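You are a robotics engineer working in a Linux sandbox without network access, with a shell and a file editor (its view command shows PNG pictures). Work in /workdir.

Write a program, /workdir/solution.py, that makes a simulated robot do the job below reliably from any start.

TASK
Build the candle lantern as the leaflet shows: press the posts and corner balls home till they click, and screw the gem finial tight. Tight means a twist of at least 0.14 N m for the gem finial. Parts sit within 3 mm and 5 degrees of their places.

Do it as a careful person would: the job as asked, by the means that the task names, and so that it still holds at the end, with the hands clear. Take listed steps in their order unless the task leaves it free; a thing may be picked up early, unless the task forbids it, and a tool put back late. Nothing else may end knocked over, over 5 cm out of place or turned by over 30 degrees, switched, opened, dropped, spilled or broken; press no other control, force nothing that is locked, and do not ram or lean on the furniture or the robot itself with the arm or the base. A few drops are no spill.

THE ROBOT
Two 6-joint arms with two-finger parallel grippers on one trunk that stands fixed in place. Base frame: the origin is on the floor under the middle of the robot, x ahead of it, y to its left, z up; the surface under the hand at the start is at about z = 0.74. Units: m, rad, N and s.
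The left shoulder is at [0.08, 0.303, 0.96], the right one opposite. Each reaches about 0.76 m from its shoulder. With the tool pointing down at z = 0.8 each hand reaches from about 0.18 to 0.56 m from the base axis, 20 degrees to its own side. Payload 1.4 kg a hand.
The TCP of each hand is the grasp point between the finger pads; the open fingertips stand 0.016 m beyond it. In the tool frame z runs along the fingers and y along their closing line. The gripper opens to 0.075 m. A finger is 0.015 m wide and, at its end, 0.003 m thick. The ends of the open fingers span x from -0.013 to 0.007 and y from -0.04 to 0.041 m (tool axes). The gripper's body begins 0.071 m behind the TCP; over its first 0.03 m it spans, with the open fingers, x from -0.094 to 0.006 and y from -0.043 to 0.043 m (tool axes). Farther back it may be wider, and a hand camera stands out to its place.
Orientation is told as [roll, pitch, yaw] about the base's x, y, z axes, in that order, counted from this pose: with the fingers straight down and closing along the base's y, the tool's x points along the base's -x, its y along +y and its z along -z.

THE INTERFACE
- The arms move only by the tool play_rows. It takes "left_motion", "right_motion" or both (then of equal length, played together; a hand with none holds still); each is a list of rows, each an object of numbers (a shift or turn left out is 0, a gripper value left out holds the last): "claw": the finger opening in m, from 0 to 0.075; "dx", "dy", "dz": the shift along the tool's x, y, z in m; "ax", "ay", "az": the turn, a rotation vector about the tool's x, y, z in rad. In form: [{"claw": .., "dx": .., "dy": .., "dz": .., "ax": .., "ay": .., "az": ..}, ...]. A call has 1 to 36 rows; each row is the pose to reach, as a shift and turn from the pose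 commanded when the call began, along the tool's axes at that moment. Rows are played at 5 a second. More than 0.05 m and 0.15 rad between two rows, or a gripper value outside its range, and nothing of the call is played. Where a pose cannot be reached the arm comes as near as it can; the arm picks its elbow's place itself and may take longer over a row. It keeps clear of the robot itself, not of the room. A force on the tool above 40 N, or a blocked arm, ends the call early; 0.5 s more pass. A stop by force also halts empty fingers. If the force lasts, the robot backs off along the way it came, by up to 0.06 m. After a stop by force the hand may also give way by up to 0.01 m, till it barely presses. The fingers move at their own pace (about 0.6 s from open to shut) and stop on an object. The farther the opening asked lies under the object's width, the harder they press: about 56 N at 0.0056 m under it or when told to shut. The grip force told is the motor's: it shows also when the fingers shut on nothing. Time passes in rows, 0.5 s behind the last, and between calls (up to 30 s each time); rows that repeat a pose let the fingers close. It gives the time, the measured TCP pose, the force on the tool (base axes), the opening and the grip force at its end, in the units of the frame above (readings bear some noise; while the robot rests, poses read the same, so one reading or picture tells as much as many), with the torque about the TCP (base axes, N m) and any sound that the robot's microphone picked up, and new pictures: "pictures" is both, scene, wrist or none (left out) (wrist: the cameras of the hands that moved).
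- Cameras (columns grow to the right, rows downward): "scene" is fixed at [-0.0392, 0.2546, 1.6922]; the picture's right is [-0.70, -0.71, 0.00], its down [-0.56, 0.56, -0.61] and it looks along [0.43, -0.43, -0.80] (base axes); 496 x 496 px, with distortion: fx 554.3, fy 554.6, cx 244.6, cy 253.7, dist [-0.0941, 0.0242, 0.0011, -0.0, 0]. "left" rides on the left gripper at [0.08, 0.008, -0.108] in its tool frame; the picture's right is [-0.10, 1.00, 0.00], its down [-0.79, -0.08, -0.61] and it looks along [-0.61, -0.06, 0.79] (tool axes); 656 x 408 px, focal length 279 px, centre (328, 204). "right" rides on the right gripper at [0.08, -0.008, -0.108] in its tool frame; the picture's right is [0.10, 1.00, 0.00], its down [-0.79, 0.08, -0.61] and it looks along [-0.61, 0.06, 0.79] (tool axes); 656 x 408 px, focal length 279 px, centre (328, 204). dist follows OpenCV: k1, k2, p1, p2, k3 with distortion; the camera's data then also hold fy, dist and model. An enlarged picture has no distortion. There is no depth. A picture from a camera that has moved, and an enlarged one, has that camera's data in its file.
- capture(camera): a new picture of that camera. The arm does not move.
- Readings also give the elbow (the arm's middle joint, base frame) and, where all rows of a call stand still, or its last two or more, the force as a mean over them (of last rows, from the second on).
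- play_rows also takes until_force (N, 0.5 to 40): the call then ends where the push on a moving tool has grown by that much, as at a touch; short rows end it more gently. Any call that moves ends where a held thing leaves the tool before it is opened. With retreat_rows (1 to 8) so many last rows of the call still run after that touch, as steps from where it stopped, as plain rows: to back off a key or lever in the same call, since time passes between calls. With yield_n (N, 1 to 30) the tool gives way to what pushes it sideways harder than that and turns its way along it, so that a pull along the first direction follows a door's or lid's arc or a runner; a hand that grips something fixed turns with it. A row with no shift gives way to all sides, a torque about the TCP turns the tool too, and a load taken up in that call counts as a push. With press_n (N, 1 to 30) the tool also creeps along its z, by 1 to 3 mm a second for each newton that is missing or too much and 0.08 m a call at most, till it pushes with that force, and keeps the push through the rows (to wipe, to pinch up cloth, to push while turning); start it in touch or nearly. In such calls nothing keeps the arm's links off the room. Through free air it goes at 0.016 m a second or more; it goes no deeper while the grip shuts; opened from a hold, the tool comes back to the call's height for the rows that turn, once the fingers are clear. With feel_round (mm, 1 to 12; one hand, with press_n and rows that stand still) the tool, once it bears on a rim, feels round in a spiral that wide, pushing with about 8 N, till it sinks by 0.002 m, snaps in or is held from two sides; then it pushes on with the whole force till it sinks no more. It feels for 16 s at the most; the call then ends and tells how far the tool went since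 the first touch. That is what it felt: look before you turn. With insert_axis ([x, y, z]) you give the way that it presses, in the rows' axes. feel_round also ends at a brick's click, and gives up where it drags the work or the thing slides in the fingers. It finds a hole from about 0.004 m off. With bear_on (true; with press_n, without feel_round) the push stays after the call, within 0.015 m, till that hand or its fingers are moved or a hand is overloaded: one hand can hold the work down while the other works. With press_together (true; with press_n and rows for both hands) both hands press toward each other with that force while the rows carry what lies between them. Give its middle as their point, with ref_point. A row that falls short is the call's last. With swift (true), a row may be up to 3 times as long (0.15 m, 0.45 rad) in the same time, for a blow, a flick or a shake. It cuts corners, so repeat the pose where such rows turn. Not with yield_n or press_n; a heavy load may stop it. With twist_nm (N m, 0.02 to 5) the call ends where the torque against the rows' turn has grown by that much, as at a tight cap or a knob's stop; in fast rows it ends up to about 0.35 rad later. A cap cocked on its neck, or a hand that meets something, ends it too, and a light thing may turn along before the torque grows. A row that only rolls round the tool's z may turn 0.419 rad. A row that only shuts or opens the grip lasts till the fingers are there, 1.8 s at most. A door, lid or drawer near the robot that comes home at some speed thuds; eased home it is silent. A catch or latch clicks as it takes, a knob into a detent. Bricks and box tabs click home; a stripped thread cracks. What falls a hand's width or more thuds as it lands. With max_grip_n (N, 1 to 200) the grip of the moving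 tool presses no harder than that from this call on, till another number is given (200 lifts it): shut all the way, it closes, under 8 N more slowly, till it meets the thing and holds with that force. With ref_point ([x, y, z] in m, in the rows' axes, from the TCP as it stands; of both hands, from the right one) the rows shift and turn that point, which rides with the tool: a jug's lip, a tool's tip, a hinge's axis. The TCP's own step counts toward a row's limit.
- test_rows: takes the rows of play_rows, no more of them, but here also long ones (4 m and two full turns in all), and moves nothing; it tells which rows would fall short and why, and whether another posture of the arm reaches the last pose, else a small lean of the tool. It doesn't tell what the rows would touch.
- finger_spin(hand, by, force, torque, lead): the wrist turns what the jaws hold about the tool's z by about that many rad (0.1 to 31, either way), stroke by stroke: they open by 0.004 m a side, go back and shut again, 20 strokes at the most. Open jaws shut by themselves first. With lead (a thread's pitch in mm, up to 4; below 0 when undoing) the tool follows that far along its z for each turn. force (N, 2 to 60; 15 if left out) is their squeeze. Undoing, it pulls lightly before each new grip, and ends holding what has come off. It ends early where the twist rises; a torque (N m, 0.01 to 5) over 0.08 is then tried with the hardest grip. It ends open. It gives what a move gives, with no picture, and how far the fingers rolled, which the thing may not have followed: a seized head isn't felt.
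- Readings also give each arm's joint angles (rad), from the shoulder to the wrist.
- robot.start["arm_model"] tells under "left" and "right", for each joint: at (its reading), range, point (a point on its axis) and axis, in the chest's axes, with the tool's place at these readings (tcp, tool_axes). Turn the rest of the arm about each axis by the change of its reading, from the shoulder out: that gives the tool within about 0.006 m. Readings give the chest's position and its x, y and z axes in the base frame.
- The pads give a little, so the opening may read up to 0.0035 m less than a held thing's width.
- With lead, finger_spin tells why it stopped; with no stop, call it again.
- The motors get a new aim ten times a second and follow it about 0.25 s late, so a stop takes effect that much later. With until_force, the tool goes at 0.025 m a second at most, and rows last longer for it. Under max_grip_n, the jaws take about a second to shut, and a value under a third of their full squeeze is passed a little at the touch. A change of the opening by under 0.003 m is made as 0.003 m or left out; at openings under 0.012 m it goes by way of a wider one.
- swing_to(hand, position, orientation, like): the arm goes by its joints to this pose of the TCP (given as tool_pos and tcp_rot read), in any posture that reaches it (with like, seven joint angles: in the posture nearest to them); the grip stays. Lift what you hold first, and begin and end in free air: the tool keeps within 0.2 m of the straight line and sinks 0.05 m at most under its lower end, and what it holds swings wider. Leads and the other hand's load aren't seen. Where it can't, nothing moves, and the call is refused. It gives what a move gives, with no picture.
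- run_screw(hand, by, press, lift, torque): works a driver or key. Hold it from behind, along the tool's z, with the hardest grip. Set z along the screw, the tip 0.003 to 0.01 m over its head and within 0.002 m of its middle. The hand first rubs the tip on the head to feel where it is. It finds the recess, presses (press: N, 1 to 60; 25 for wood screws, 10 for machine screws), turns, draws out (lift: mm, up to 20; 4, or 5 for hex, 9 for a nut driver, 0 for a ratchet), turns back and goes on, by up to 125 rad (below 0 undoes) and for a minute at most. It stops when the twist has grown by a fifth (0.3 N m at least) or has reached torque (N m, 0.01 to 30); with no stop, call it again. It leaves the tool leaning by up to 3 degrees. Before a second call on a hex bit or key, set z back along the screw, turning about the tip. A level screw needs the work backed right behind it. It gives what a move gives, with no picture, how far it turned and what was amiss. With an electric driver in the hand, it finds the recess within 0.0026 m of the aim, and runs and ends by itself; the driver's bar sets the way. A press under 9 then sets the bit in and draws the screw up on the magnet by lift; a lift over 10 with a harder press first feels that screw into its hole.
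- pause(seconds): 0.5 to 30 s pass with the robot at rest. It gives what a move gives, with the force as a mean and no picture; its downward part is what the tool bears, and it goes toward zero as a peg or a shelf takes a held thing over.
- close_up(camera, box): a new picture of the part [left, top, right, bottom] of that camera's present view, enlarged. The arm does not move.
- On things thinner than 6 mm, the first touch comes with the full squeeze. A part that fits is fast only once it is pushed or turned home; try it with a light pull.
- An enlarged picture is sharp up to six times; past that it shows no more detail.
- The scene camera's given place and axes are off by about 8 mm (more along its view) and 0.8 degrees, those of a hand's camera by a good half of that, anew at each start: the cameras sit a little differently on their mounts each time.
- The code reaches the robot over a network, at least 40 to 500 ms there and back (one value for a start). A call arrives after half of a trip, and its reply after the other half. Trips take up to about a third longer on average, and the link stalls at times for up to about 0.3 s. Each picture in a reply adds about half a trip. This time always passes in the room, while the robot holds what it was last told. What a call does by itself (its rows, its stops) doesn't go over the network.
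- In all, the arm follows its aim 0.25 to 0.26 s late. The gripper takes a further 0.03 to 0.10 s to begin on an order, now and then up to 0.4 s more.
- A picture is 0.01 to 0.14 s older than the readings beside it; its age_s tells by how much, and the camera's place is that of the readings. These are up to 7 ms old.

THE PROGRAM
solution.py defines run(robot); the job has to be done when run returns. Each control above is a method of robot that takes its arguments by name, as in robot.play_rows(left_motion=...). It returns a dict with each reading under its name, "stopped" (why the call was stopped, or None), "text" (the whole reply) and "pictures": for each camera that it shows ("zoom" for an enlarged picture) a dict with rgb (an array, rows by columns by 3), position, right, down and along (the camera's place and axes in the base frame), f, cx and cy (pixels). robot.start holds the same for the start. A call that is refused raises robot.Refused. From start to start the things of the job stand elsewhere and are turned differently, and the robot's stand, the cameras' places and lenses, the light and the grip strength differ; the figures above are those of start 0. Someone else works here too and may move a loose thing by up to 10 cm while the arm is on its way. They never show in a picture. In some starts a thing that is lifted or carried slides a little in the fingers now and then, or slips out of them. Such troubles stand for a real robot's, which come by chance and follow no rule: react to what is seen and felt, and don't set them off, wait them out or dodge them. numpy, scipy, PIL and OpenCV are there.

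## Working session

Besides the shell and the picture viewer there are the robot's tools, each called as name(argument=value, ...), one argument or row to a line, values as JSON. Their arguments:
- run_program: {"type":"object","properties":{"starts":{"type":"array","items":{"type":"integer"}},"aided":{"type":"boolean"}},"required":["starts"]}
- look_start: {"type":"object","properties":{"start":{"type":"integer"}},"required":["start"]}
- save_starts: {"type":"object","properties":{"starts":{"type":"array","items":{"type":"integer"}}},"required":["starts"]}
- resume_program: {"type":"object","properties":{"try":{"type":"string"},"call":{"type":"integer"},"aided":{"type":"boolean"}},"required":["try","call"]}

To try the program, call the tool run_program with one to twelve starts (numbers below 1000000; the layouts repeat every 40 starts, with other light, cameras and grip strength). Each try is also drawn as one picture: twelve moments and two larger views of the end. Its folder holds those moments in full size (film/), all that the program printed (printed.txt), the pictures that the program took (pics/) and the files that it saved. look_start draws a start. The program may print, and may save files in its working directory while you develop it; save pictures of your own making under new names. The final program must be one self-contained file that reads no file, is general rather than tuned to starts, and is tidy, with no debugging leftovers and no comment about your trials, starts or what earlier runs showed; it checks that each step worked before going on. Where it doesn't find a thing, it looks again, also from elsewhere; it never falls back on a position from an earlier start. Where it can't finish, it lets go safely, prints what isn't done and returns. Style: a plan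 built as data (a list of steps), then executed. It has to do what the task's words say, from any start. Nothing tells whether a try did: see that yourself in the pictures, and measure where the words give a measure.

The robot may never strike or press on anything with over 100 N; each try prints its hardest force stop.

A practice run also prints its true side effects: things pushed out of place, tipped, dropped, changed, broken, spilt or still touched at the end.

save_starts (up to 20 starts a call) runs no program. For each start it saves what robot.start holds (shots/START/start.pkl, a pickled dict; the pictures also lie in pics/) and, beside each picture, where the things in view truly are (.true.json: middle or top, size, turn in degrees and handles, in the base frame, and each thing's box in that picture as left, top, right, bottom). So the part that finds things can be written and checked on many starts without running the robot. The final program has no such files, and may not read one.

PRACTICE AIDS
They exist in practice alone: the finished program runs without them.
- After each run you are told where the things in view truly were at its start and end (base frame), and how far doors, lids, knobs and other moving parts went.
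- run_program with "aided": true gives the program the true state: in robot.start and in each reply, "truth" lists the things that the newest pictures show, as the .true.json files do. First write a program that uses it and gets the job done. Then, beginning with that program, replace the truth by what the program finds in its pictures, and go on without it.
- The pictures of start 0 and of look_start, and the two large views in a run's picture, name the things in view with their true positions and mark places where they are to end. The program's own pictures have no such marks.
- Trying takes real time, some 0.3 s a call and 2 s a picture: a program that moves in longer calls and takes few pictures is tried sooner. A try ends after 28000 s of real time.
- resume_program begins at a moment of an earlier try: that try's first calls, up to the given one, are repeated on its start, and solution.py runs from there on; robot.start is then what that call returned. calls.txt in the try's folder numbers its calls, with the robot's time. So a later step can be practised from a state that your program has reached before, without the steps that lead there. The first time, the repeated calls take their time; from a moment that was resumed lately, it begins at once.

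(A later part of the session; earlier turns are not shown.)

View /workdir/runs/054_start30/film.png

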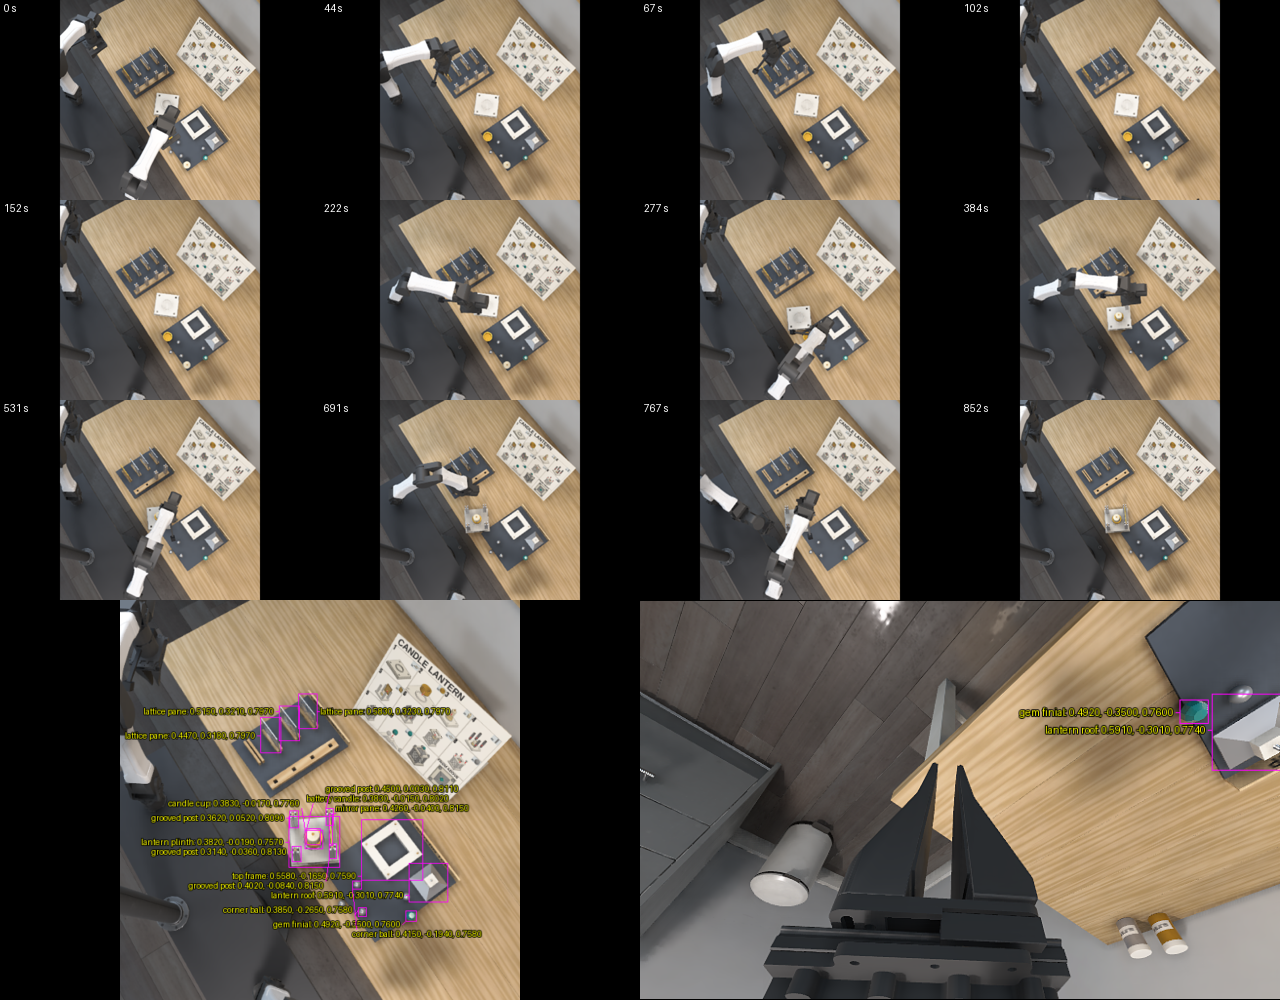

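```bash
cd /workdir && W=150 dev/lg.sh 54 30 0 168 'pl |FRONT' | grep -i "tray\|plinth\|CHECK" | head -70; tail -30 runs/054_start30/log.txt | cut -c1-120 | grep "tray\|plinth\|rack"; cat src/k_skills.py
```

```text
5 CHECKPOINT arms calibrated
10 examine plinth sup 0.25 seen 0.52 col 0.89 [ 0.52 -0.15 0.74] tilt 6/0 MEM 302
11 examine plinth sup 0.23 seen 0.50 col 0.65 [ 0.44 -0.01 0.77] tilt 6/0 MEM 348
16 examine plinth sup 0.65 seen 0.93 col 0.97 [0.48 0.01 0.73] tilt 3/0
19 m r plinth None sup 0.81 seen 0.06 surp -1 moved [ 0. -0. 0. 0. 0. 0.] z1.0
23 m l plinth True sup 0.69 seen 0.46 surp 2 moved [-33.7 7.2 -13.6 0.9 2.4 0.5] z1.0
34 m l plinth True sup 0.64 seen 0.64 surp 3 moved [ 0.1 3. -4.4 0.1 0.2 0.2] z1.0
42 m l plinth True sup 0.69 seen 0.44 surp 1 moved [ 1.3 2.1 -1.2 0.1 -0.1 0.1] z1.0
55 m l plinth True sup 0.75 seen 0.24 surp 0 moved [ 0.7 0.6 0. 0. -0. 0.1] z1.0
62 m r plinth None sup 0.00 seen 0.00 surp -1 moved [ 0. 0. 0. 0. -0. -0.] z1.0
70 examine tray sup 0.62 seen 0.46 col 0.38 [ 0.52 -0.22 0.76] tilt 0/0
74 m l plinth None sup 0.62 seen 0.20 surp -1 moved [ 0. 0. -0. -0. -0. -0.] z1.0
76 examine tray sup 0.00 seen 0.00 col 0.80 [ 0.34 -0.23 0.76] tilt 0/0
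76 examine tray sup 0.00 seen 0.00 col 0.80 [ 0.62 -0.26 0.76] tilt 0/0
76 examine tray sup 0.00 seen 0.00 col 0.80 [ 0.5 -0.37 0.76] tilt 0/0
80 m r plinth True sup 0.62 seen 0.62 surp 2 moved [-3.5 2.9 0.6 0.1 0.2 -0. ] z1.0
87 examine tray sup 0.65 seen 0.47 col 0.61 [ 0.51 -0.22 0.76] tilt 1/0
91 m l plinth None sup 0.69 seen 0.11 surp -1 moved [ 0. -0. 0. -0. -0. 0.] z1.0
95 m r plinth None sup 0.00 seen 0.00 surp -1 moved [ 0. 0. 0. -0. 0. 0.] z1.0
101 m r plinth True sup 0.66 seen 0.53 surp 2 moved [ 0.5 -2. 2.8 0.1 -0.3 0. ] z1.0
101 examine tray sup 0.17 seen 0.25 col 0.70 [ 0.43 -0.2 0.76] tilt 0/0
101 examine tray sup 0.37 seen 0.31 col 0.67 [ 0.45 -0.34 0.75] tilt 0/0
101 examine tray sup 0.00 seen 0.00 col 0.83 [ 0.57 -0.14 0.76] tilt 0/0
105 m l plinth None sup 0.00 seen 0.00 surp -1 moved [-0. 0. 0. -0. 0. 0.] z1.0
110 m r plinth None sup 0.00 seen 0.00 surp -1 moved [ 0. 0. 0. -0. -0. -0.] z1.0
116 m r plinth None sup 0.00 seen 0.00 surp -1 moved [ 0. -0. 0. -0. -0. 0.] z1.0
117 examine tray sup 0.60 seen 0.56 col 0.76 [ 0.52 -0.22 0.76] tilt 1/0
120 m r plinth True sup 0.63 seen 0.88 surp 0 moved [-0.1 0.6 -1. 0. 0.1 0. ] z1.0
121 m r plinth True sup 0.69 seen 0.88 surp 3 moved [ 0.3 -0.3 -0.5 0. 0. -0. ] z2.9
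124 m r plinth True sup 0.66 seen 0.89 surp 1 moved [ 1.4 -1. -0.7 -0.1 0. -0.3] z1.0
125 m r plinth True sup 0.72 seen 0.89 surp 1 moved [ 0.3 0.1 -0.5 -0.1 0. -0.1] z2.7
128 m r plinth True sup 0.60 seen 0.93 surp 0 moved [-0.7 -0.8 -0.5 -0.1 0.1 0. ] z1.0
129 m r plinth True sup 0.69 seen 0.93 surp 0 moved [ 0.2 0.1 -0.3 -0. -0. 0. ] z3.2
133 m l plinth True sup 0.69 seen 0.89 surp 1 moved [-0.4 -1.6 -1. -0.1 0.1 -0.1] z1.0
134 m l plinth True sup 0.75 seen 0.89 surp 1 moved [ 0.3 -0.2 -0.5 0. -0.1 0. ] z3.2
137 m l plinth True sup 0.68 seen 0.88 surp 1 moved [ 1.7 1. -0.1 0.1 -0.1 0.1] z1.0
138 m l plinth True sup 0.75 seen 0.88 surp 1 moved [ 0.1 0.1 -0.3 0. -0.1 -0. ] z2.9
141 m l plinth True sup 0.65 seen 0.88 surp 1 moved [ 1. -1.8 2.1 -0.3 -0.3 -0.1] z1.0
142 m l plinth True sup 0.73 seen 0.88 surp 2 moved [ 0.3 0. -0.1 -0. -0.1 0. ] z2.6
142 CHECKPOINT plinth within reach
143 FETCH plinth left cost 1.1 tilt 0 [ 0. 2. 37.] slant 0
145 m l plinth True sup 0.70 seen 0.72 surp 1 moved [-0.9 -1.5 -1.3 -0. 0. -0.1] z1.7
149 m l plinth True sup 0.71 seen 0.72 surp 1 moved [ 0.2 1. 0.3 -0. -0. 0.2] z1.5
155 m l plinth True sup 0.71 seen 0.64 surp 0 moved [ 0.5 0.5 0.5 0.1 -0.2 0.1] z1.5
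158 m l plinth True sup 0.70 seen 0.64 surp 0 moved [ 0. 0.1 0.1 -0. 0. 0. ] z1.4
165 m l plinth True sup 0.70 seen 0.68 surp 30 moved [ 0.6 -1.2 2.7 -2.1 -0.2 0.2] z1.7
165 CHECKPOINT cup in the ring
[599 831 141s]   measure r plinth True sup 0.69 seen 0.27 surp 0 moved [ 0.5 -0.1 -0.1  0.  -0.  -0.1] z2.7
[601 831 141s]   measure l plinth True sup 0.78 seen 0.23 surp 0 moved [ 0.1 -0.1  0.1 -0.  -0.   0.1] z3.1
[602 831 142s]     plinth room [385.7 -16.3 753.9] yaw -28 tilt 2
[602 831 142s]     rack room [491.4 281.7 757.6] yaw 3 tilt 0
[602 831 142s]     cup plinth [385.6 -15.6 773.2] yaw -178 tilt 2
[602 831 142s]     post 1 plinth [453.6   6.3 809. ] yaw -29 tilt 2
[602 831 142s]     post 2 plinth [405.9 -81.5 812.9] yaw -28 tilt 3
[602 831 142s]     post 3 plinth [365.5  54.1 807. ] yaw 152 tilt 3
[602 831 142s]     post 4 plinth [317.8 -33.8 810.9] yaw -28 tilt 3
[602 831 142s]     mirror plinth [430.1 -37.3 812. ] yaw -118 tilt 2
[602 831 142s]     pane 1 rack [449.1 320.4 797.1] yaw 93 tilt 0
[602 831 142s]     pane 2 rack [517.1 323.3 797.1] yaw 93 tilt 0
[602 831 142s]     pane 3 rack [585.  326.3 797. ] yaw 93 tilt 0


# ---------------------------------------------------------------------------
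# Handling the parts
# ---------------------------------------------------------------------------

# How well a part's pose in the fingers is known, and how far it may slide there (mm and degrees, in the tool's axes).
HOLD = ((1.2, 0.3, 1.2), (1, 2.5, 1)), ((1.5, 0.2, 1.5), (0.7, 3, 0.7))
BALL_HOLD = ((1.2, 0.3, 1.2), (8, 8, 8)), HOLD[1]
FLAT_HOLD = ((1.2, 0.15, 1.2), (0.25, 2.5, 0.25)), ((1.5, 0.06, 1.5), (0.1, 3, 0.1))


class Fitting:
    """A part in a hand and the seat that it is to go into; the bodies that guide it or show the way, how well it must
    be lined up, and the forces to try for pressing it home."""

    def __init__(self, arm, mate, seat, guides=(), within=MM, pushes=()):
        self.arm, self.part, self.mate, self.seat = arm, arm.held, mate, seat
        self.guides, self.within, self.pushes = guides, within, pushes
        self.entry = SLOT_DEPTH if mate.kind is RACK else self.part.kind.entry
        self.viewers, self.watched = [arm], False

    def tool(self, height, aside=(0, 0)):
        """The tool pose that has the part so high over its seat."""
        return pose(np.r_[aside, height]) @ self.mate.pose() @ self.seat @ inv(self.part.T)

    def miss(self):
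        """How far the part is from its seat, as shift and turn."""
        return gap(self.part.pose(), self.mate.pose() @ self.seat)

    def point(self):
        return self.part.T[:3, 3]

    def landmarks(self, viewer):
        """The guides for a camera to look at, the nearest first; the holder's sees only those beside the seat."""
        guides = [guide for guide in self.guides if viewer is not self.arm or np.linalg.norm((guide.T - self.seat)[:2, 3]) < 0.08]
        return sorted(guides, key=lambda guide: np.linalg.norm(gap(guide.pose(), viewer.camera.pose())[:3]))

    def doubt(self):
        """The deviation of the sideways miss."""
        return math.sqrt(np.linalg.eigvalsh(self.arm.belief.relation(self.part, self.mate)[1][:2, :2])[-1])


class Handler(Station):
    def steer(self, arm, goal, point=(0, 0, 0), within=(1, 1, 2), stride=8 * MM, hop=0):
        """Brings the tool to a pose in free air, till a point that rides with it is within so many mm of its place, and
        tells how far off it is. With a hop it comes from above, so that the joints need not reverse to go on down."""
        aim = goal
        for attempt in range(4):
            if arm.glide(aim, stride, [raised(aim, hop)] if hop else []):
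                raise Trouble(f"the {arm.name} hand was stopped ({arm.reply['stopped']})")
            miss = moved(goal, point) - moved(arm.pose(), point)
            close = np.abs(miss) < np.array(within) * MM
            if close.all() or np.linalg.norm(miss) > (8 if attempt else 13) * MM:
                break
            aim = pose(-miss * np.where(close, 1, 0.15)) @ goal
        return miss

    def approach(self, arm, part, grasp, gape):
        """Comes up to a part with open fingers, looking on the way."""
        planned, far, axis = part.pose() @ grasp, standoff(part.kind, grasp), part.pose()[:3, 2]
        self.travel(arm, backed(far)(planned), min(part.kind.width + gape, WIDEST))
        if part.parent is self.rack:
            self.look(arm, [self.rack])
        for distance in (far - 14 * MM, 0):
            seen = self.look(arm, [part], [arm])[part]
            shift = gap(part.pose() @ grasp, planned)
            if not seen and part.parent not in self.arms:
                arm.glide(backed(far)(planned))
                self.lose(part)
            if part.kind is BALL and np.linalg.norm(shift[3:]) > 5 * DEG and abs(axis @ part.pose()[:3, 2]) > 0.7:
                grasp = inv(part.pose()) @ pose(part.pose()[:3, 3], planned[:3, :3]) @ pose(-BALL.pad)
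                shift = gap(part.pose() @ grasp, planned)
            if np.linalg.norm(shift[:3]) > 15 * MM or np.linalg.norm(shift[3:]) > 14 * DEG:
                arm.glide(backed(far)(planned))
                raise Trouble(f"the {part.name} lies otherwise than it seemed")
            within = (1.5, 1.5, 7) if distance else (0.8, 0.8, 1) if part.parent in self.arms else (1.2, 1.2, 1.5)
            miss = self.steer(arm, backed(distance)(part.pose() @ grasp), within=within)
        if np.linalg.norm(miss) > 5 * MM or miss @ planned[:3, 2] > max(2.5 * MM, FINGER[0, 0] * MM - part.kind.pad[2] - 4 * MM):
            arm.glide(backed(far)(planned))
            raise Trouble(f"the fingers do not get round the {part.name}")
        return grasp

    def close(self, arm, part, grasp, askew=False):
        """Shuts the fingers on a part, which they centre and square up between them; lightly, if they come askew."""
        kind = part.kind
        widest = (part.parent.opening if part.parent in self.arms else kind.width) + (10 if askew else 1) * MM
        arm.grip(0, LIGHT_GRIP if askew else FULL_GRIP)
        if not kind.narrowest < arm.opening < widest:
            arm.grip(kind.width + GAPE)
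            arm.glide(backed(standoff(kind, grasp))(arm.pose()))
            part.loosen(4 * part.play)
            raise Trouble(f"the fingers did not get hold of the {part.name}")
        pinch = grasp @ pose(kind.pad)
        step = gap(inv(arm.pose()) @ part.pose() @ pinch, pose(kind.pad)) * (1, 0, 1, kind is BALL, 1, kind is BALL)
        T = nudged(pose(kind.pad), step) @ inv(pinch)
        lever = carry(pose(kind.pad), T)
        cov, play = (lever @ spread(np.array(shifts) * MM, np.array(turns) * DEG) @ lever.T
                     for shifts, turns in (BALL_HOLD if kind is BALL else FLAT_HOLD if kind.deep else HOLD))
        part.put(arm, T, cov, play)
        arm.held = part

    def check_hold(self, arm, viewer=None):
        """Looks at what the hand holds: it may have slid in the fingers, or out of them; a pane may have swung round."""
        part, viewer = arm.held, viewer or arm
        part.loosen(0.05 * part.play)
        if arm.opening < 0.75 * part.kind.narrowest:
            self.lose(part)
        if self.look(viewer, [part])[part] is False:
            part.loosen(16 * part.play)
            held, pad = part.T, pose(part.kind.pad)
            for swing in (0, 15, -15, 30, -30) if part.kind.deep and viewer is not arm else (0,):
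                part.T = pad @ pose(R=turn(Y * swing * DEG)) @ inv(pad) @ held
                if self.look(viewer, [part], strict=bool(swing))[part]:
                    return
            part.T = held

    def pick(self, arm, part, grasp, gape, slant):
        """A part that is taken askew swings into line with the fingers as it comes free; till then it wedges them apart."""
        kind = part.kind
        height = max(0.035, kind.entry + HOVER) if part.parent is self.plinth else 0.035
        grasp = kind.slanted(self.approach(arm, part, kind.slanted(grasp, slant), gape), -slant)
        self.close(arm, part, grasp, bool(slant))
        arm.glide(raised(arm.pose(), height), 6 * MM)
        for lift in range(4 if slant else 0):
            arm.grip(None)
            part.loosen((9 if lift else 1) * part.play)
            if arm.opening < kind.width - 0.55 * MM:
                break
            arm.glide(raised(arm.pose(), 18 * MM), 6 * MM)
        self.check_hold(arm)

    def let_go(self, arm):
        """Opens the fingers and draws the hand back from the part, in a way that the arm can go."""
        part = arm.held
        distance, arm.held = standoff(part.kind, inv(part.T)), None
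        arm.grip(part.kind.width + SLACK)
        start = arm.pose()
        for way in (UP - start[:3, 2], UP, -start[:3, 2]):
            arm.glide(pose(unit(way) * distance) @ start, 8 * MM)
            if np.linalg.norm(gap(arm.pose(), start)[:3]) > 0.7 * distance:
                break

    def lower(self, fitting, height, aside, push=7):
        """Takes the part down to a height over its seat, or till it bears even a push; tells how high it then is."""
        arm = fitting.arm
        for _ in range(20):
            before = fitting.miss()[2]
            goal = max(height, before - np.clip(12 * arm.give(fitting.point()), 10 * MM, 24 * MM))
            arm.glide(fitting.tool(goal, aside), 5 * MM, touching=True)
            if goal == height or before - fitting.miss()[2] < 3 * MM:
                break
        for force in sorted({min(push, 9 * MM / arm.give(fitting.point())), push}):
            if fitting.miss()[2] > height + 3 * MM:
                arm.press(force, fitting.point())
        log("DOWN", fitting.miss() / U)
        return fitting.miss()[2]

    def ways_down(self, arm, places):
        """Choices for setting the held part down at one of the (pose, further cost) pairs, turned in any way."""
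        room, part, choices = self.room(), arm.held, []
        for place, further in places:
            turned = np.array([swivelled(k * 15 * DEG, moved(place, part.kind.middle)) @ place
                               for k in range(1 if part.kind is PLINTH else 24)])
            costs = place_costs(room, arm, part.kind, turned, inv(part.T)[None])[:, 0] + further
            choices += [Choice(cost, arm, [raised(T, 0.03) @ inv(part.T), T @ inv(part.T)], T) for cost, T in zip(costs, turned)]
        return choices

    def put_down(self, arm, choices=None):
        """Sets the held part on free ground: unless told where, as it rests best if the hand allows, else as nearly so
        as the hand can come from above."""
        part, kind, room = arm.held, arm.held.kind, self.room()
        attitudes = [kind.rests[0], *(tool_pose((0, 0, 0), 0, tilt) @ part.T for tilt in (-0.7, 0, 0.7))]
        choices = choices or self.ways_down(arm, [(place, 15 * (2 - T[2, :3] @ attitudes[0][2, :3]) * (T is not attitudes[0]))
                                                  for T in attitudes for place in stands(room, [arm], self.front, kind, T)])
        choice = self.choose(choices)
        if not choice:
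            raise Trouble(f"there is no place to put the {part.name} down")
        self.travel(arm, choice.tools[0])
        self.check_hold(arm)
        fitting = Fitting(arm, self.belief, choice.details)
        self.steer(arm, fitting.tool(14 * MM), fitting.point(), (4, 4, 4))
        if abs(self.lower(fitting, -10 * MM, (0, 0), 0)) < 12 * MM:
            part.expect(self.belief, nudged(part.pose(), fitting.miss() * (0, 0, -1, 0, 0, 0)), [1, 1, 1.5 * MM, 1, 1, 1])
< truncated lines 245-382 >
...               return True
        self.park(viewer)
        return False

    def survey(self, fitting):
        """Looks how the held part stands to its seat; tells whether the seat is still there."""
        mate, seen = fitting.mate, []
        self.check_hold(fitting.arm)
        for viewer in fitting.viewers:
            seen.append(self.look(viewer, [mate], *([guide] for guide in fitting.landmarks(viewer)))[mate])
            if viewer is not fitting.arm and fitting.miss()[2] > 0.8 * fitting.entry:
                self.check_hold(fitting.arm, viewer)
            elif viewer is not fitting.arm:
                self.look(viewer, [fitting.part])
        return any(seen) or False not in seen

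    def line_up(self, fitting, aside):
        """Brings the part just over its seat, by eye."""
        arm, within = fitting.arm, 0.7 * fitting.within / MM
        for attempt in range(4):
            there = self.survey(fitting)
            if not (there and fitting.doubt() < DOUBT) and self.watch(fitting):
                there = self.survey(fitting)
            if not there:
                arm.glide(raised(arm.pose(), 0.02))
                self.lose(fitting.mate.root())
            miss = fitting.miss() - np.r_[aside, fitting.entry, 0, 0, 0]
            log("ALIGN", miss / U, "doubt %.2f" % (fitting.doubt() / MM))
            if fitting.doubt() > (2 if attempt else 3) * DOUBT:
                raise Trouble(f"no camera shows the seat for the {fitting.part.name}")
            if np.linalg.norm(miss[:2]) > 20 * MM:
                raise Trouble(f"the seat for the {fitting.part.name} has moved")
            if attempt and np.linalg.norm(miss[:2]) < fitting.within and np.linalg.norm(miss[3:]) < 1.2 * DEG:
                return
            self.steer(arm, fitting.tool(fitting.entry + 6 * MM, aside), fitting.point(), (within, within, 4), 5 * MM, 9 * MM)
        if np.linalg.norm(fitting.miss()[3:]) > 3 * DEG or np.linalg.norm(fitting.miss()[:2] - aside) > 3 * fitting.within:
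            raise Trouble(f"the arm does not bring the {fitting.part.name} into line with its seat")

    def insert(self, fitting):
        """Takes the part into the mouth of its seat, trying a little aside where it stands on the rim."""
        entry = fitting.entry
        for attempt in range(7):
            aside = turn(UP * 2.4 * attempt)[:2, 0] * min(max(attempt - 2, 0), 3) * 0.6 * MM
            if fitting.guides and fitting.part.kind.deep or attempt == 2:
                self.watch(fitting)
            self.line_up(fitting, aside)
            height = self.lower(fitting, max(entry - 9 * MM, -2 * MM), aside)
            if height < max(entry - 3.5 * MM, entry / 2) and np.linalg.norm(fitting.miss()[:2]) < 7 * MM:
                return
            self.survey(fitting)
            fitting.arm.glide(fitting.tool(entry + 12 * MM), 5 * MM)
        raise Trouble(f"the {fitting.part.name} does not go in")

    def set_in(self, fitting):
        """Takes the part all the way down, and presses it home if it is one that clicks."""
        arm, kind, entry = fitting.arm, fitting.part.kind, fitting.entry
        for height in (0.6 * entry, 0.2 * entry, -2 * MM, -2 * MM) if kind.deep else (-2 * MM,):
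            if fitting.miss()[2] > max(height, 0) + 2 * MM:
                if kind.deep:
                    self.survey(fitting)
                self.lower(fitting, height, fitting.miss()[:2] * (not kind.deep))
        for force in fitting.pushes:
            if not arm.clicked and fitting.miss()[2] < 6 * MM and force * arm.give(fitting.point()) < 0.06:
                arm.press(force, fitting.point())
                log("PUSHED", force, fitting.miss() / U, arm.clicked)
        self.survey(fitting)
        log("IN", fitting.miss() / U)
        if kind.deep and abs(fitting.miss()[:3] @ fitting.part.pose()[:3, 1]) > 5.5 * MM:
            raise Trouble(f"the {fitting.part.name} has missed its grooves")
        if not arm.clicked and fitting.miss()[2] > (entry / 4 if kind.deep else 4.8 * MM if fitting.pushes else 2.8 * MM):
            fitting.part.loosen(spread(0, 8 * DEG) if kind is BALL else fitting.part.play)
            raise Trouble(f"the {fitting.part.name} does not go home")
        if kind is FINIAL:
            arm.swivel(-FIRST_TURN, 0.1, self.bearing, fitting.point(), TWIST)
            fitting.seat = fitting.seat @ yawed(fitting.miss()[5])

    def release(self, fitting, fast):
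        """Lets the part go, at which it may yet click, and looks whether it sits in its seat, unless it is fast there."""
        arm, part, mate = fitting.arm, fitting.part, fitting.mate
        self.let_go(arm)
        if arm.clicked:
            self.clicked.add(part)
            fast = True
        part.put(mate, fitting.seat, IN_SEAT if fast else spread(1.2 * MM, 1.5 * DEG), IN_SEAT)
        mate.root().loosen(0.1 * ON_TABLE)
        seen = [self.look(viewer, [mate], [part])[part] for viewer in fitting.viewers]
        log("SEATED", seen, fitting.miss() / U)
        if not any(seen) and not fast:
            self.lose(part)
        if not fast and (np.linalg.norm(fitting.miss()[:3]) > 4.5 * MM or tilt_of(inv(fitting.seat) @ part.T) > 7 * DEG):
            raise Trouble(f"the {part.name} does not sit in its seat")
        part.expect(mate, fitting.seat, [0.5 * MM] * 3 + [DEG, DEG, 1 if part.kind is FINIAL else DEG])

    def ways_in(self, arm, mate, seats, *details):
        """Choices for bringing the held part into one of the seats, turned in any way that fits."""
        kind = arm.held.kind
        fittings = [Fitting(arm, mate, seat @ T, *details) for seat in seats for T in kind.turns]
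        places, entry = mate.pose() @ np.array([fitting.seat for fitting in fittings]), fittings[0].entry
        costs = place_costs(self.room(), arm, kind, places, inv(arm.held.T)[None], entry)[:, 0]
        log("PLACE costs", np.sort(costs)[:3])
        return [Choice(cost, arm, [way.tool(entry + HOVER), way.tool(0)], way) for cost, way in zip(costs, fittings)]

    def place(self, choice):
        """Brings the held part into its seat in the chosen way, and lets it go."""
        arm, fitting = choice.arm, choice.details
        self.travel(arm, choice.tools[0])
        arm.clicked = False
        try:
            self.insert(fitting)
            self.set_in(fitting)
        except self.troubles:
            if not (arm.held and arm.clicked):
                arm.glide(raised(arm.pose(), max(0, choice.tools[0][2, 3] - arm.pose()[2, 3])), 6 * MM)
                raise
        self.release(fitting, fitting.part.kind.deep and fitting.miss()[2] < 5 * MM)

    def put_down(self, arm, choices=None):
        """A pane does not stand by itself: it goes back into a free slot of the rack, a near one if it can."""
        if arm.held.kind.deep and self.rack.parent:
            taken = [body.T[:3, 3] for body in self.located() if body.parent is self.rack]
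            slots = [slot for slot in PANE_SLOTS if all(np.linalg.norm(slot[:3, 3] - at) > 0.02 for at in taken)]
            choice = self.choose([way._replace(cost=way.cost + 40 * way.details.seat[0, 3] + 5)
                                  for way in self.ways_in(arm, self.rack, slots)])
            if choice:
                return self.place(choice)
        super().put_down(arm, choices)

    def fit_in(self, step, mate, seat):
        """One move towards getting a part into a seat; tells whether it is in."""
        kind, there = step.kind, mate.pose() @ seat
        arm = self.holder()
        if not arm:
            loose = [body for body in self.located() if body.kind is kind and body not in self.seated.values()]
            self.fetch([body for body in loose if body.parent is mate] or loose, there)
            return False
        self.check_hold(arm)
        guides = [body for body in self.located() if body.parent is mate and body.kind is step.guide]
        part, ways = arm.held, self.ways_in(arm, mate, [seat], guides, step.within, step.pushes)
        direct = min(way.cost for way in ways)
        if direct > REGRASP + 3 and self.regrasp(arm, there, direct):
            return False
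        if kind is BALL and unsure(part):
            self.inspect(arm)
            log("INSPECT", arm.held.T[:3, 2])
            return False
        choice = self.choose(ways)
        if not choice:
            self.regrasp(arm, there, NEVER)
            raise Trouble(f"the {part.name} cannot be brought to its seat as it was held")
        self.place(choice)
        self.seated[step.name] = part
        return True

    def press_home(self, step):
        """Presses with the fingertips on a part that sits in its seat, till it clicks."""
        part = self.seated[step.name]
        top = UP * part.kind.corners[:, 2].max()
        choice = self.choose([choice for arm in self.arms for choice in pokes(self.room(), arm, moved(part.pose(), top))])
        if not choice:
            raise Trouble(f"no hand can press on the {part.name}")
        arm, tool = choice.arm, pose(R=choice.tools[1][:3, :3]) @ pose(-FINGERTIP)
        self.travel(arm, choice.tools[0], TIPS)
        arm.clicked = False
        for height in (16 * MM, 5 * MM):
            if self.look(arm, [part.parent], [part])[part] is False:
                del self.seated[step.name]
                self.lose(part)
            self.steer(arm, pose(moved(part.pose(), top) + UP * height) @ tool, FINGERTIP, (0.8, 0.8, 4), 5 * MM, 9 * MM)
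        arm.glide(pose(moved(part.pose(), top) - UP * 3 * MM) @ tool, 4 * MM, touching=True)
        for force in step.pushes[1:]:
            if not arm.clicked:
                arm.press(force, FINGERTIP)
                log("POKED", force, (moved(arm.pose(), FINGERTIP) - moved(part.pose(), top)) / MM, arm.clicked)
        arm.glide(raised(arm.pose(), 0.03), 6 * MM)
        arm.grip(14 * MM)
        if not arm.clicked:
            del self.seated[step.name]
            raise Trouble(f"the {part.name} does not click")
        self.clicked.add(part)

    def assemble(self, step):
        """One move towards having a part in its seat, and clicked home if it is one that clicks."""
        if step.name not in self.seated:
            self.fit_in(step, self.bodies[step.mate], step.seat)
        elif step.pushes:
            self.press_home(step)
        return step.name in self.seated and (not step.pushes or self.seated[step.name] in self.clicked)

    def tighten(self, step):
        """One stroke on the finial; tells whether it is down on the roof and tight."""
        finial, roof = self.bodies["finial"], self.bodies[step.mate]
        if finial.parent is not roof:
            self.seated = {name: part for name, part in self.seated.items() if part is not finial}
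            self.fit_in(step, roof, raised(step.seat, THREAD))
            return False
        room = self.room(without=[finial])
        choice = self.choose([choice for arm in self.arms for choice in strokes(room, arm, finial)])
        if not choice:
            raise Trouble("no hand can turn the finial")
        grasp, angle = choice.details
        self.close(choice.arm, finial, self.approach(choice.arm, finial, grasp, GAPE))
        fitting = Fitting(choice.arm, roof, step.seat)
        tight = self.turn_down(fitting, angle)
        fitting.seat = raised(step.seat, np.clip(fitting.miss()[2], 0, THREAD)) @ yawed(fitting.miss()[5])
        self.release(fitting, True)
        return tight

    def turn_down(self, fitting, angle):
        """Turns the held finial. Near the end it goes in short pieces, and bears harder if the lantern goes along.
        It is tight when it is down, has met the twist, and meets it again as soon as it is turned on."""
        arm, roof = fitting.arm, fitting.mate
        while angle > 20 * DEG:
            free = (fitting.miss()[2] - 0.9 * MM) / PITCH * 2 * math.pi
            piece, before = min(angle, max(free, 45 * DEG)), roof.pose()
            met, turned = arm.swivel(-piece, 0.12 if free > piece / 2 else 0.06, self.bearing, fitting.point(), TWIST)
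            self.plinth.loosen(spread(0, (0, 0, 4 * DEG)))
            self.look(arm, [fitting.part], [roof])
            log("TURNED", met, turned / DEG, fitting.miss() / U, "roof %.1f" % (gap(roof.pose(), before)[5] / DEG), arm.clicked)
            angle += turned
            again, self.resisted = self.resisted, met
            if met and again and abs(turned) < 15 * DEG:
                return fitting.miss()[2] < 1.2 * MM
            if gap(roof.pose(), before)[5] < -6 * DEG:
                self.bearing = min(self.bearing + 6, 22)
        return False

    def work_place(self):
        """The place for the plinth at which upright hands reach over the whole lantern with most ease."""
        here = pose(self.plinth.pose()[:3, 3] * (1, 1, 0) + TABLE * UP, yawed(yaw_of(self.plinth.pose()))[:3, :3])
        moves = np.array([(0, 0, 0)] + list(itertools.product(np.arange(0.31, 0.46, 0.01) - here[0, 3],
                                                              np.arange(-0.1, 0.101, 0.01), np.arange(-2, 3) * 12 * DEG)))
        places = np.array([nudged(here, np.r_[x, y, 0, 0, 0, yaw]) for x, y, yaw in moves])
        foot = np.array(list(itertools.product(*[np.linspace(-0.07, 0.07, 8)] * 2, (0,))))
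        ground = self.room(without=[self.plinth]).heights(foot @ places[:, :3, :3].transpose(0, 2, 1) + places[:, None, :3, 3])
        overhang = self.front - (foot @ places[:, 0, :3].T + places[:, 0, 3]).min(0)
        taken = (ground[..., 4].max(1) > TABLE + MM) | (overhang > 0)
        costs = np.where(taken, NEVER, 5 + 25 * np.linalg.norm(moves * (1, 1, 0.1), axis=1))
        costs[0] = 0
        costs += 12 * (np.abs(places[:, 0, :2]).max(1) < math.cos(38 * DEG))
        for kind, seat in HIGH_SEATS:
            tools = places[:, None] @ raised(seat, kind.entry + HOVER) @ kind.turns @ tool_pose((0, 0, kind.top))
            source = next(body for body in self.located() if body.kind is kind).pose()[:3, 3]
            costs += np.min([np.minimum(0.012 / np.maximum(arm.chain.solve(tools)[1].max(1), 0.001) ** 2, 25)
                             + 3 * (np.linalg.norm((source - arm.chain.base)[:2]) > 0.47) for arm in self.arms], axis=0)
        log("WORK PLACE", moves[costs.argmin()], "cost %.1f, staying %.1f" % (costs.min(), costs[0]))
        return places[costs.argmin()] if costs.argmin() else None

    def bring_near(self, step):
        """Moves the plinth only if the hands would not reach well over it where it stands. The side that then faces
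        away from the robot is the lantern's back."""
        arm = self.holder()
        if arm:
            self.put_down(arm, self.ways_down(arm, self.targets))
        elif (target := self.work_place()) is not None:
            self.targets = [(target, 0), (self.plinth.pose(), 30)]
            self.fetch([self.plinth], target)
            return False
        self.plinth.T = max((self.plinth.T @ pose(R=R) for R in QUARTERS), key=lambda T: T[0, 0])
        return True
```

```bash
cd /workdir && cat src/g_arm.py; cat src/e_kin.py
```

```text
# ---------------------------------------------------------------------------
# An arm: its readings, its true pose as far as it is known, and its motions
# ---------------------------------------------------------------------------

ROW_KEYS = ("dx", "dy", "dz", "ax", "ay", "az")
WIDEST = 75 * MM
LIGHT_GRIP, FULL_GRIP = 10, 200
LINK_MASSES = (1.2, 0.8, 0.45, 0.4, 0.4)
STIFFNESS = np.array([80, 80, 80, 10, 10, 10])   # of the joints, N m per rad
WOBBLE = 0.0025
# Mean and deviation of the errors between readings and truth.
JOINT_ERRORS = np.vstack([
    [(0, WOBBLE)] * 6,                                                # what the terms below leave over
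    [(0, 0.03)] * 6,                                                  # zero offsets
    [(0, 0), (0.004, 0.002), (0.004, 0.002), (0.014, 0.006), (0.014, 0.006), (0, 0)],  # give under weight
    [(0, 0), (0.002, 0.003), (0.002, 0.003), (0.002, 0.003), (0.002, 0.003), (0, 0)],  # play
    [(0, 0.005)] * 12])                                               # eccentricity
FRAME_ERRORS = np.vstack([
    [(0, 0.003)] * 3, [(0, 0.008), (-0.014, 0.008), (0, 0.008)],      # the arm's foot
    [(0, 0.002)] * 3, [(0, 0.001)] * 3])                              # link lengths, hand


class Trouble(Exception):
    """A step did not go as planned."""


def last_short_row(reply):
    """The number of the last row that the arm fell short of, or would; 0 if there is none."""
    rows = re.search(r"(?:fall short|the arm can): rows? ([\d, ]+)", reply["text"])
    return max(map(int, re.findall(r"\d+", rows[1]))) if rows else 0


class Camera(Body):
    def __init__(self, arm):
        super().__init__(arm.belief, name=arm.name)
        first = arm.robot.start["pictures"][arm.name]
        self.lens, self.level = Lens(first), np.percentile(np.mean(first["rgb"], 2), 75)
        self.mount = inv(read_pose(arm.robot.start, arm.name)) @ self.lens.read_pose
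        self.put(arm, self.mount, spread(4 * MM, 0.45 * DEG))

    def covers(self, tools, points, border=30):
        """Whether each point shows beside the fingers, for each tool pose."""
        views = np.linalg.inv(tools @ self.T)
        spots = points @ views[:, :3, :3].transpose(0, 2, 1) + views[:, None, :3, 3]
        across, down, ahead = np.moveaxis(spots, -1, 0)
        return self.lens.shows(spots, border) & (down < np.maximum(-0.16 * ahead, 1.1 * np.abs(across) - 0.3 * ahead))

    def shoot(self, points=None, most=6.0):
        """A picture, enlarged around points of the room if any are given."""
        zoom, robot = 1, self.parent.robot
        if points is not None:
            pixels = self.lens.project(moved(inv(self.pose()), points))
            size = np.array([self.lens.width, self.lens.height])
            low, high = np.clip(pixels.min(0), 0, size), np.clip(pixels.max(0), 0, size)
            zoom = min(most, (size / (high - low + 16)).min())
        if zoom > 1.1:
            corner = np.clip((low + high - size / zoom) / 2, 0, size - size / zoom)
            data = robot.close_up(camera=self.name, box=np.r_[corner, corner + size / zoom].tolist())["pictures"]["zoom"]
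        else:
            data = robot.capture(camera=self.name)["pictures"][self.name]
        picture = Picture(data, self.level)
        self.parent.sense(picture.read_pose @ inv(self.mount))
        return picture


class Arm:
    kind = None

    def __init__(self, robot, belief, name, reply):
        self.robot, self.belief, self.name = robot, belief, name
        self.chain = Chain(robot.start["arm_model"][name], np.array(robot.start["chest position"]))
        errors = np.vstack([JOINT_ERRORS, FRAME_ERRORS])
        self.errors, self.slot = errors[:, 0], belief.add(self, np.diag(errors[:, 1] ** 2))
        self.read = self.rest = read_pose(reply, name)
        self.q, self.known = self.chain.solve(self.read)[0], None
        self.camera = Camera(self)
        self.held, self.clicked = None, False
        self.hear(reply)

    @property
    def shape(self):
        return hand_shape(max(0, round(self.opening / MM * 10)))

    def truly(self, q):
        """The true tool pose at joint readings q, and its Jacobian by the errors."""
        points, axes, T = self.chain.frames(q)
        centres = np.vstack([(points[1:4] + points[2:5]) / 2, points[4] + np.outer([0.03, 0.09], T[:3, 2])])
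        moments = np.cross(centres[None] - points[:, None], -9.81 * UP) * np.array(LINK_MASSES)[:, None]
        load = (np.triu(np.einsum("jki,ji->jk", moments, axes), -1)).sum(1)
        terms = np.hstack([np.diag(t) for t in (np.ones(6), np.ones(6), load, np.tanh(load / 0.1), np.sin(q), np.cos(q))])
        points, axes, T = self.chain.frames(q + terms @ self.errors[:len(JOINT_ERRORS)])
        shifts = np.hstack([unit(points[2:5] - points[1:4]).T, T[:3, :3]])
        frame = np.hstack([carry(pose(self.chain.base), T), np.vstack([shifts, 0 * shifts])])
        joints = np.vstack([np.cross(axes, T[:3, 3] - points).T, axes.T])
        return nudged(T, frame @ self.errors[len(JOINT_ERRORS):]), np.hstack([joints @ terms, frame])

    def pose(self):
        self.known = self.known or self.truly(self.q)
        return self.known[0]

    def jacobian(self):
        self.pose()
        J = self.belief.jacobian()
        J[:, self.slot] = self.known[1]
        return J

    def absorb(self, step):
        self.errors, self.known = self.errors + step, None

    def joints_for(self, T):
        """The joint readings at which the tool truly is at T, and their room to the limits."""
        read = T
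        for _ in range(3):
            q = self.chain.solve(read)[0]
            read = nudged(self.chain.tool(q), gap(T, self.truly(q)[0]))
        return self.chain.solve(read)

    def posture(self):
        """The joint angles that a flawless arm would have with its tool where this one's truly is."""
        return self.chain.solve(self.pose())[0]

    def spheres(self, claw=None):
        """Spheres in the tool frame that cover the hand and its load."""
        spheres = hand_spheres(round((self.opening if claw is None else claw) / MM))
        load = moved(self.held.T, skin(self.held.kind)) if self.held else np.zeros((0, 3))
        return np.vstack([spheres, np.c_[load, np.zeros(len(load))]])

    def obstacle(self, T):
        """For the tool at T: the hand's shape with its load, its pose, and spheres along the arm."""
        joints = self.chain.frames(self.chain.solve(T)[0])[0]
        limbs = np.vstack([np.linspace(a, b, 7) for a, b in zip(joints[1:4], joints[2:5])])
        hull = Shape().add(hand_hull(round(self.opening / MM)), np.eye(4))
        return hull.add(self.held.shape, self.held.T) if self.held else hull, T, limbs

    def sense(self, read):
        q = self.chain.solve(read)[0]
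        way = np.linalg.norm(q - self.q)
        keep = math.exp(-way / 0.35 - 0.08 * min(1, way / 0.01))
        wobble = slice(self.slot.start, self.slot.start + 6)
        self.belief.restate(wobble, keep * np.eye(len(self.belief.cov))[wobble], np.eye(6) * (1 - keep ** 2) * WOBBLE ** 2)
        self.errors[:6] *= keep
        self.read, self.q, self.known = read, q, None

    def hear(self, reply):
        self.sense(read_pose(reply, self.name))
        self.opening, self.reply = reply[self.name + "_opening"], reply
        self.force = np.array(reply[self.name + "_force"])
        self.clicked |= bool(re.search("snap|click", str(reply.get("heard"))))
        return reply

    def rows(self, reads, claw=None):
        rows, vector = [], np.zeros(3)
        for read in reads:
            step = inv(self.rest) @ read
            short = turn_of(step[:3, :3])
            vector = min(short, short - 2 * math.pi * unit(short), key=lambda way: np.linalg.norm(way - vector))
            rows.append(dict(zip(ROW_KEYS, np.r_[step[:3, 3], vector].tolist())))
            if claw is not None:
                rows[-1]["claw"] = float(np.clip(claw, 0, WIDEST))
        return rows

    def play(self, reads, claw=None, touching=False, **options):
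        """Plays poses, given as they would be read, until a call is stopped or falls short. Rows count from rest, the pose
        that the arm takes when nothing holds it back; so in free air each call makes up for the error of the one before."""
        reads = [T for start, end in itertools.pairwise([self.rest, *reads]) for T in between(start, end, 0.045, 0.14)]
        for first in range(0, len(reads), 36):
            batch = reads[first:first + 36]
            reply = self.hear(self.robot.play_rows(**{self.name + "_motion": self.rows(batch, claw)}, **options))
            short = last_short_row(reply)
            aimed = [self.rest, *batch][max(short - 2, 0) if short else -1]
            self.rest = aimed if touching and not reply["stopped"] else self.read
            if short and touching: log("REST", gap(self.rest, self.read) / U)  #dev
            if reply["stopped"] or short:
                return reply["stopped"]

    def reaches(self, poses):
        """Whether the robot agrees to take the tool to these poses, as far as its own body goes."""
        joints = [self.joints_for(T)[0] for T in poses]
        way = np.linspace(self.q, joints[0], 3 + int(np.abs(joints[0] - self.q).max() / 0.35))[1:-1]
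        rows = self.rows(self.chain.tool(np.vstack([way, joints])))
        return last_short_row(self.robot.test_rows(**{self.name + "_motion": rows})) <= len(way)

    def swing(self, corners, claw=None, pace=1.0):
        """Goes through joint postures, easing in and out."""
        corners = np.vstack([self.q, corners])
        fine = np.vstack([np.linspace(a, b, 40) for a, b in zip(corners, corners[1:])])
        reads = self.chain.tool(fine)
        shifts = np.linalg.norm(np.diff(reads[:, :3, 3], axis=0), axis=1) / 0.036
        turns = Rotation.from_matrix(reads[1:, :3, :3] @ reads[:-1, :3, :3].transpose(0, 2, 1)).magnitude() / 0.125
        way = np.r_[0, np.cumsum(np.maximum(shifts, turns) / pace)]
        speeds = np.r_[0.5, np.ones(max(0, math.ceil(way[-1] - 1.25))), 0.5, 0.25]
        marks = np.cumsum(speeds) / speeds.sum() * way[-1]
        return self.play(self.chain.tool(np.array([np.interp(marks, way, joint) for joint in fine.T]).T), claw)

    def glide(self, T, stride=12 * MM, via=(), touching=False):
        """Takes the tool in straight lines to where it truly is at T."""
        way = [on for start, end in itertools.pairwise([self.pose(), *via, T]) for on in between(start, end, stride, 0.1)]
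        return self.play(self.chain.tool(np.array([self.joints_for(on)[0] for on in way])), touching=touching)

    def grip(self, claw, force=FULL_GRIP):
        return self.play([self.rest] * 2, claw, touching=True, max_grip_n=force)

    def bearing(self, q, force, point):
        """The pose to command so that the tool, kept at posture q, pushes straight down at one of its own points."""
        tool = self.chain.tool(q)
        lever = carry(tool, tool @ pose(point))[:3] @ self.chain.jacobian(q)
        return self.chain.tool(q - force * lever[2] / STIFFNESS)

    def give(self, point):
        """How far one of the tool's own points yields upwards, in m per N."""
        return moved(self.read, point)[2] - moved(self.bearing(self.q, 1.0, point), point)[2]

    def press(self, force, point):
        """Pushes straight down and eases off again."""
        shares = np.r_[np.linspace(0.15, 1, 7), 1, 1, 0.7, 0.4, 0.15, 0.05]
        self.play([self.bearing(self.q, force * share, point) for share in shares], touching=True)
        if last_short_row(self.reply):
            self.play([self.read], touching=True)

    def swivel(self, angle, stride, force, point, twist):
        """Turns about the vertical through one of the tool's own points while pushing down on it. Tells whether the
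        twist was reached, and how far the tool turned."""
        start, count = self.pose(), math.ceil(abs(angle) / stride)
        tools = [swivelled(angle * (k + 1) / count, moved(start, point)) @ start for k in range(count)]
        stopped = self.play([self.bearing(self.joints_for(T)[0], force, point) for T in tools], touching=True, twist_nm=twist)
        turned = angle / 2 + yaw_of(yawed(-angle / 2) @ self.pose() @ inv(start))
        if not stopped:
            self.play([self.read])
        return "torque" in (stopped or ""), turned


# ---------------------------------------------------------------------------
# Kinematics
# ---------------------------------------------------------------------------

class Chain:
    """One arm's geometry. Joints: swing, shoulder, elbow, wrist pitch, wrist side, roll."""

    def __init__(self, model, chest):
        used = [k for k, axis in enumerate(model["axis"]) if any(axis)]
        at, limits = np.array(model["at"])[used], np.array(model["range"])[used]
        base, shoulder, elbow, wrist, side, _ = np.array(model["point"])[used] + chest
        axes, reach = np.array(model["tool_axes"]), np.array(model["tcp"]) + chest - wrist
        pitch_axis, side_axis = np.array(model["axis"])[used][[3, 4]]
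        link = unit(np.cross(pitch_axis, side_axis))
        link *= np.sign(link @ (side - wrist))
        self.base = np.r_[base[:2], shoulder[2]]
        self.offset = np.linalg.norm((shoulder - base)[:2])
        self.upper, self.fore = np.linalg.norm(elbow - shoulder), np.linalg.norm(wrist - elbow)
        self.link = link @ (side - wrist)
        self.hand = axes @ (reach - self.link * link) * [1, 0, 1]
        self.crook = at[2] - math.acos(unit(elbow - shoulder) @ unit(wrist - elbow))
        half = np.diff(limits, axis=1)[:, 0] / 2
        swings = np.sort(np.sign(self.base[1]) * np.array([-1.42, 2.5]))    # inwards, the trunk is in the way
        self.low = np.r_[swings[0], limits[1, 0], self.crook, -half[3:]]
        self.high = np.r_[swings[1], limits[1:3, 1], half[3:]]

    def frames(self, q):
        """Joint points (..., 6, 3), joint axes (..., 6, 3) and the tool pose (..., 4, 4)."""
        q = np.asarray(q, float)[..., None]
        swing, shoulder, elbow, pitch, side, roll = np.moveaxis(q, -2, 0)
        out = np.concatenate([np.cos(swing), np.sin(swing), 0 * swing], -1)
        across = np.cross(UP, out)

        def way(angle):
            return np.sin(angle) * out + np.cos(angle) * UP

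        total = shoulder + elbow + pitch
        points = [self.base + 0 * out, self.base + self.offset * out]
        for length, angle in ((self.upper, shoulder), (self.fore, shoulder + elbow - self.crook), (self.link, total)):
            points.append(points[-1] + length * way(angle))
        back = way(total + math.pi / 2)
        z = np.cos(side) * way(total) - np.sin(side) * across
        x = np.cos(roll) * back + np.sin(roll) * np.cross(z, back)
        T = np.zeros(q.shape[:-2] + (4, 4))
        T[..., :3, :] = np.stack([x, np.cross(z, x), z, points[-1] + self.hand[0] * x + self.hand[2] * z], -1)
        T[..., 3, 3] = 1
        return np.stack(points + points[-1:], -2), np.stack([UP + 0 * out, across, across, across, back, z], -2), T

    def tool(self, q):
        return self.frames(q)[2]

    def jacobian(self, q):
        points, axes, T = self.frames(q)
        return np.vstack([np.cross(axes, T[:3, 3] - points).T, axes.T])

    def solve(self, T):
        """Joint angles for tool poses, and the room (rad) to the nearest limit; below 0 is out of reach."""
        x, z = T[..., :3, 0], T[..., :3, 2]
        hub = T[..., :3, 3] - self.hand[0] * x - self.hand[2] * z - self.base
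        swing = np.arctan2(hub[..., 1], hub[..., 0])
        out = np.stack([np.cos(swing), np.sin(swing), 0 * swing], -1)
        side = -np.arcsin(np.clip((z * np.cross(UP, out)).sum(-1), -1, 1))
        total = np.arctan2((z * out).sum(-1), z[..., 2]) % (2 * math.pi)
        back = np.cos(total)[..., None] * out - np.sin(total)[..., None] * UP
        roll = np.arctan2((x * np.cross(z, back)).sum(-1), (x * back).sum(-1))
        far = np.hypot(hub[..., 0], hub[..., 1]) - self.offset - self.link * np.sin(total)
        high = hub[..., 2] - self.link * np.cos(total)
        cosine = (far ** 2 + high ** 2 - self.upper ** 2 - self.fore ** 2) / (2 * self.upper * self.fore)
        bend = np.arccos(np.clip(cosine, -1, 1))
        shoulder = np.arctan2(far, high) - np.arctan2(self.fore * np.sin(bend), self.upper + self.fore * np.cos(bend))
        q = np.stack([swing, shoulder, bend + self.crook, total - shoulder - bend - self.crook, side, roll], -1)
        room = np.minimum(q - self.low, self.high - q)
        room[..., 2] = np.minimum(0.8 * (1 - cosine), self.high[2] - q[..., 2])
        return q, room.min(-1)


def read_pose(reply, hand):
    return pose(reply[hand + "_tool_pos"], Rotation.from_euler("xyz", reply[hand + "_tcp_rot"]).as_matrix() @ FINGERS_DOWN)
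```

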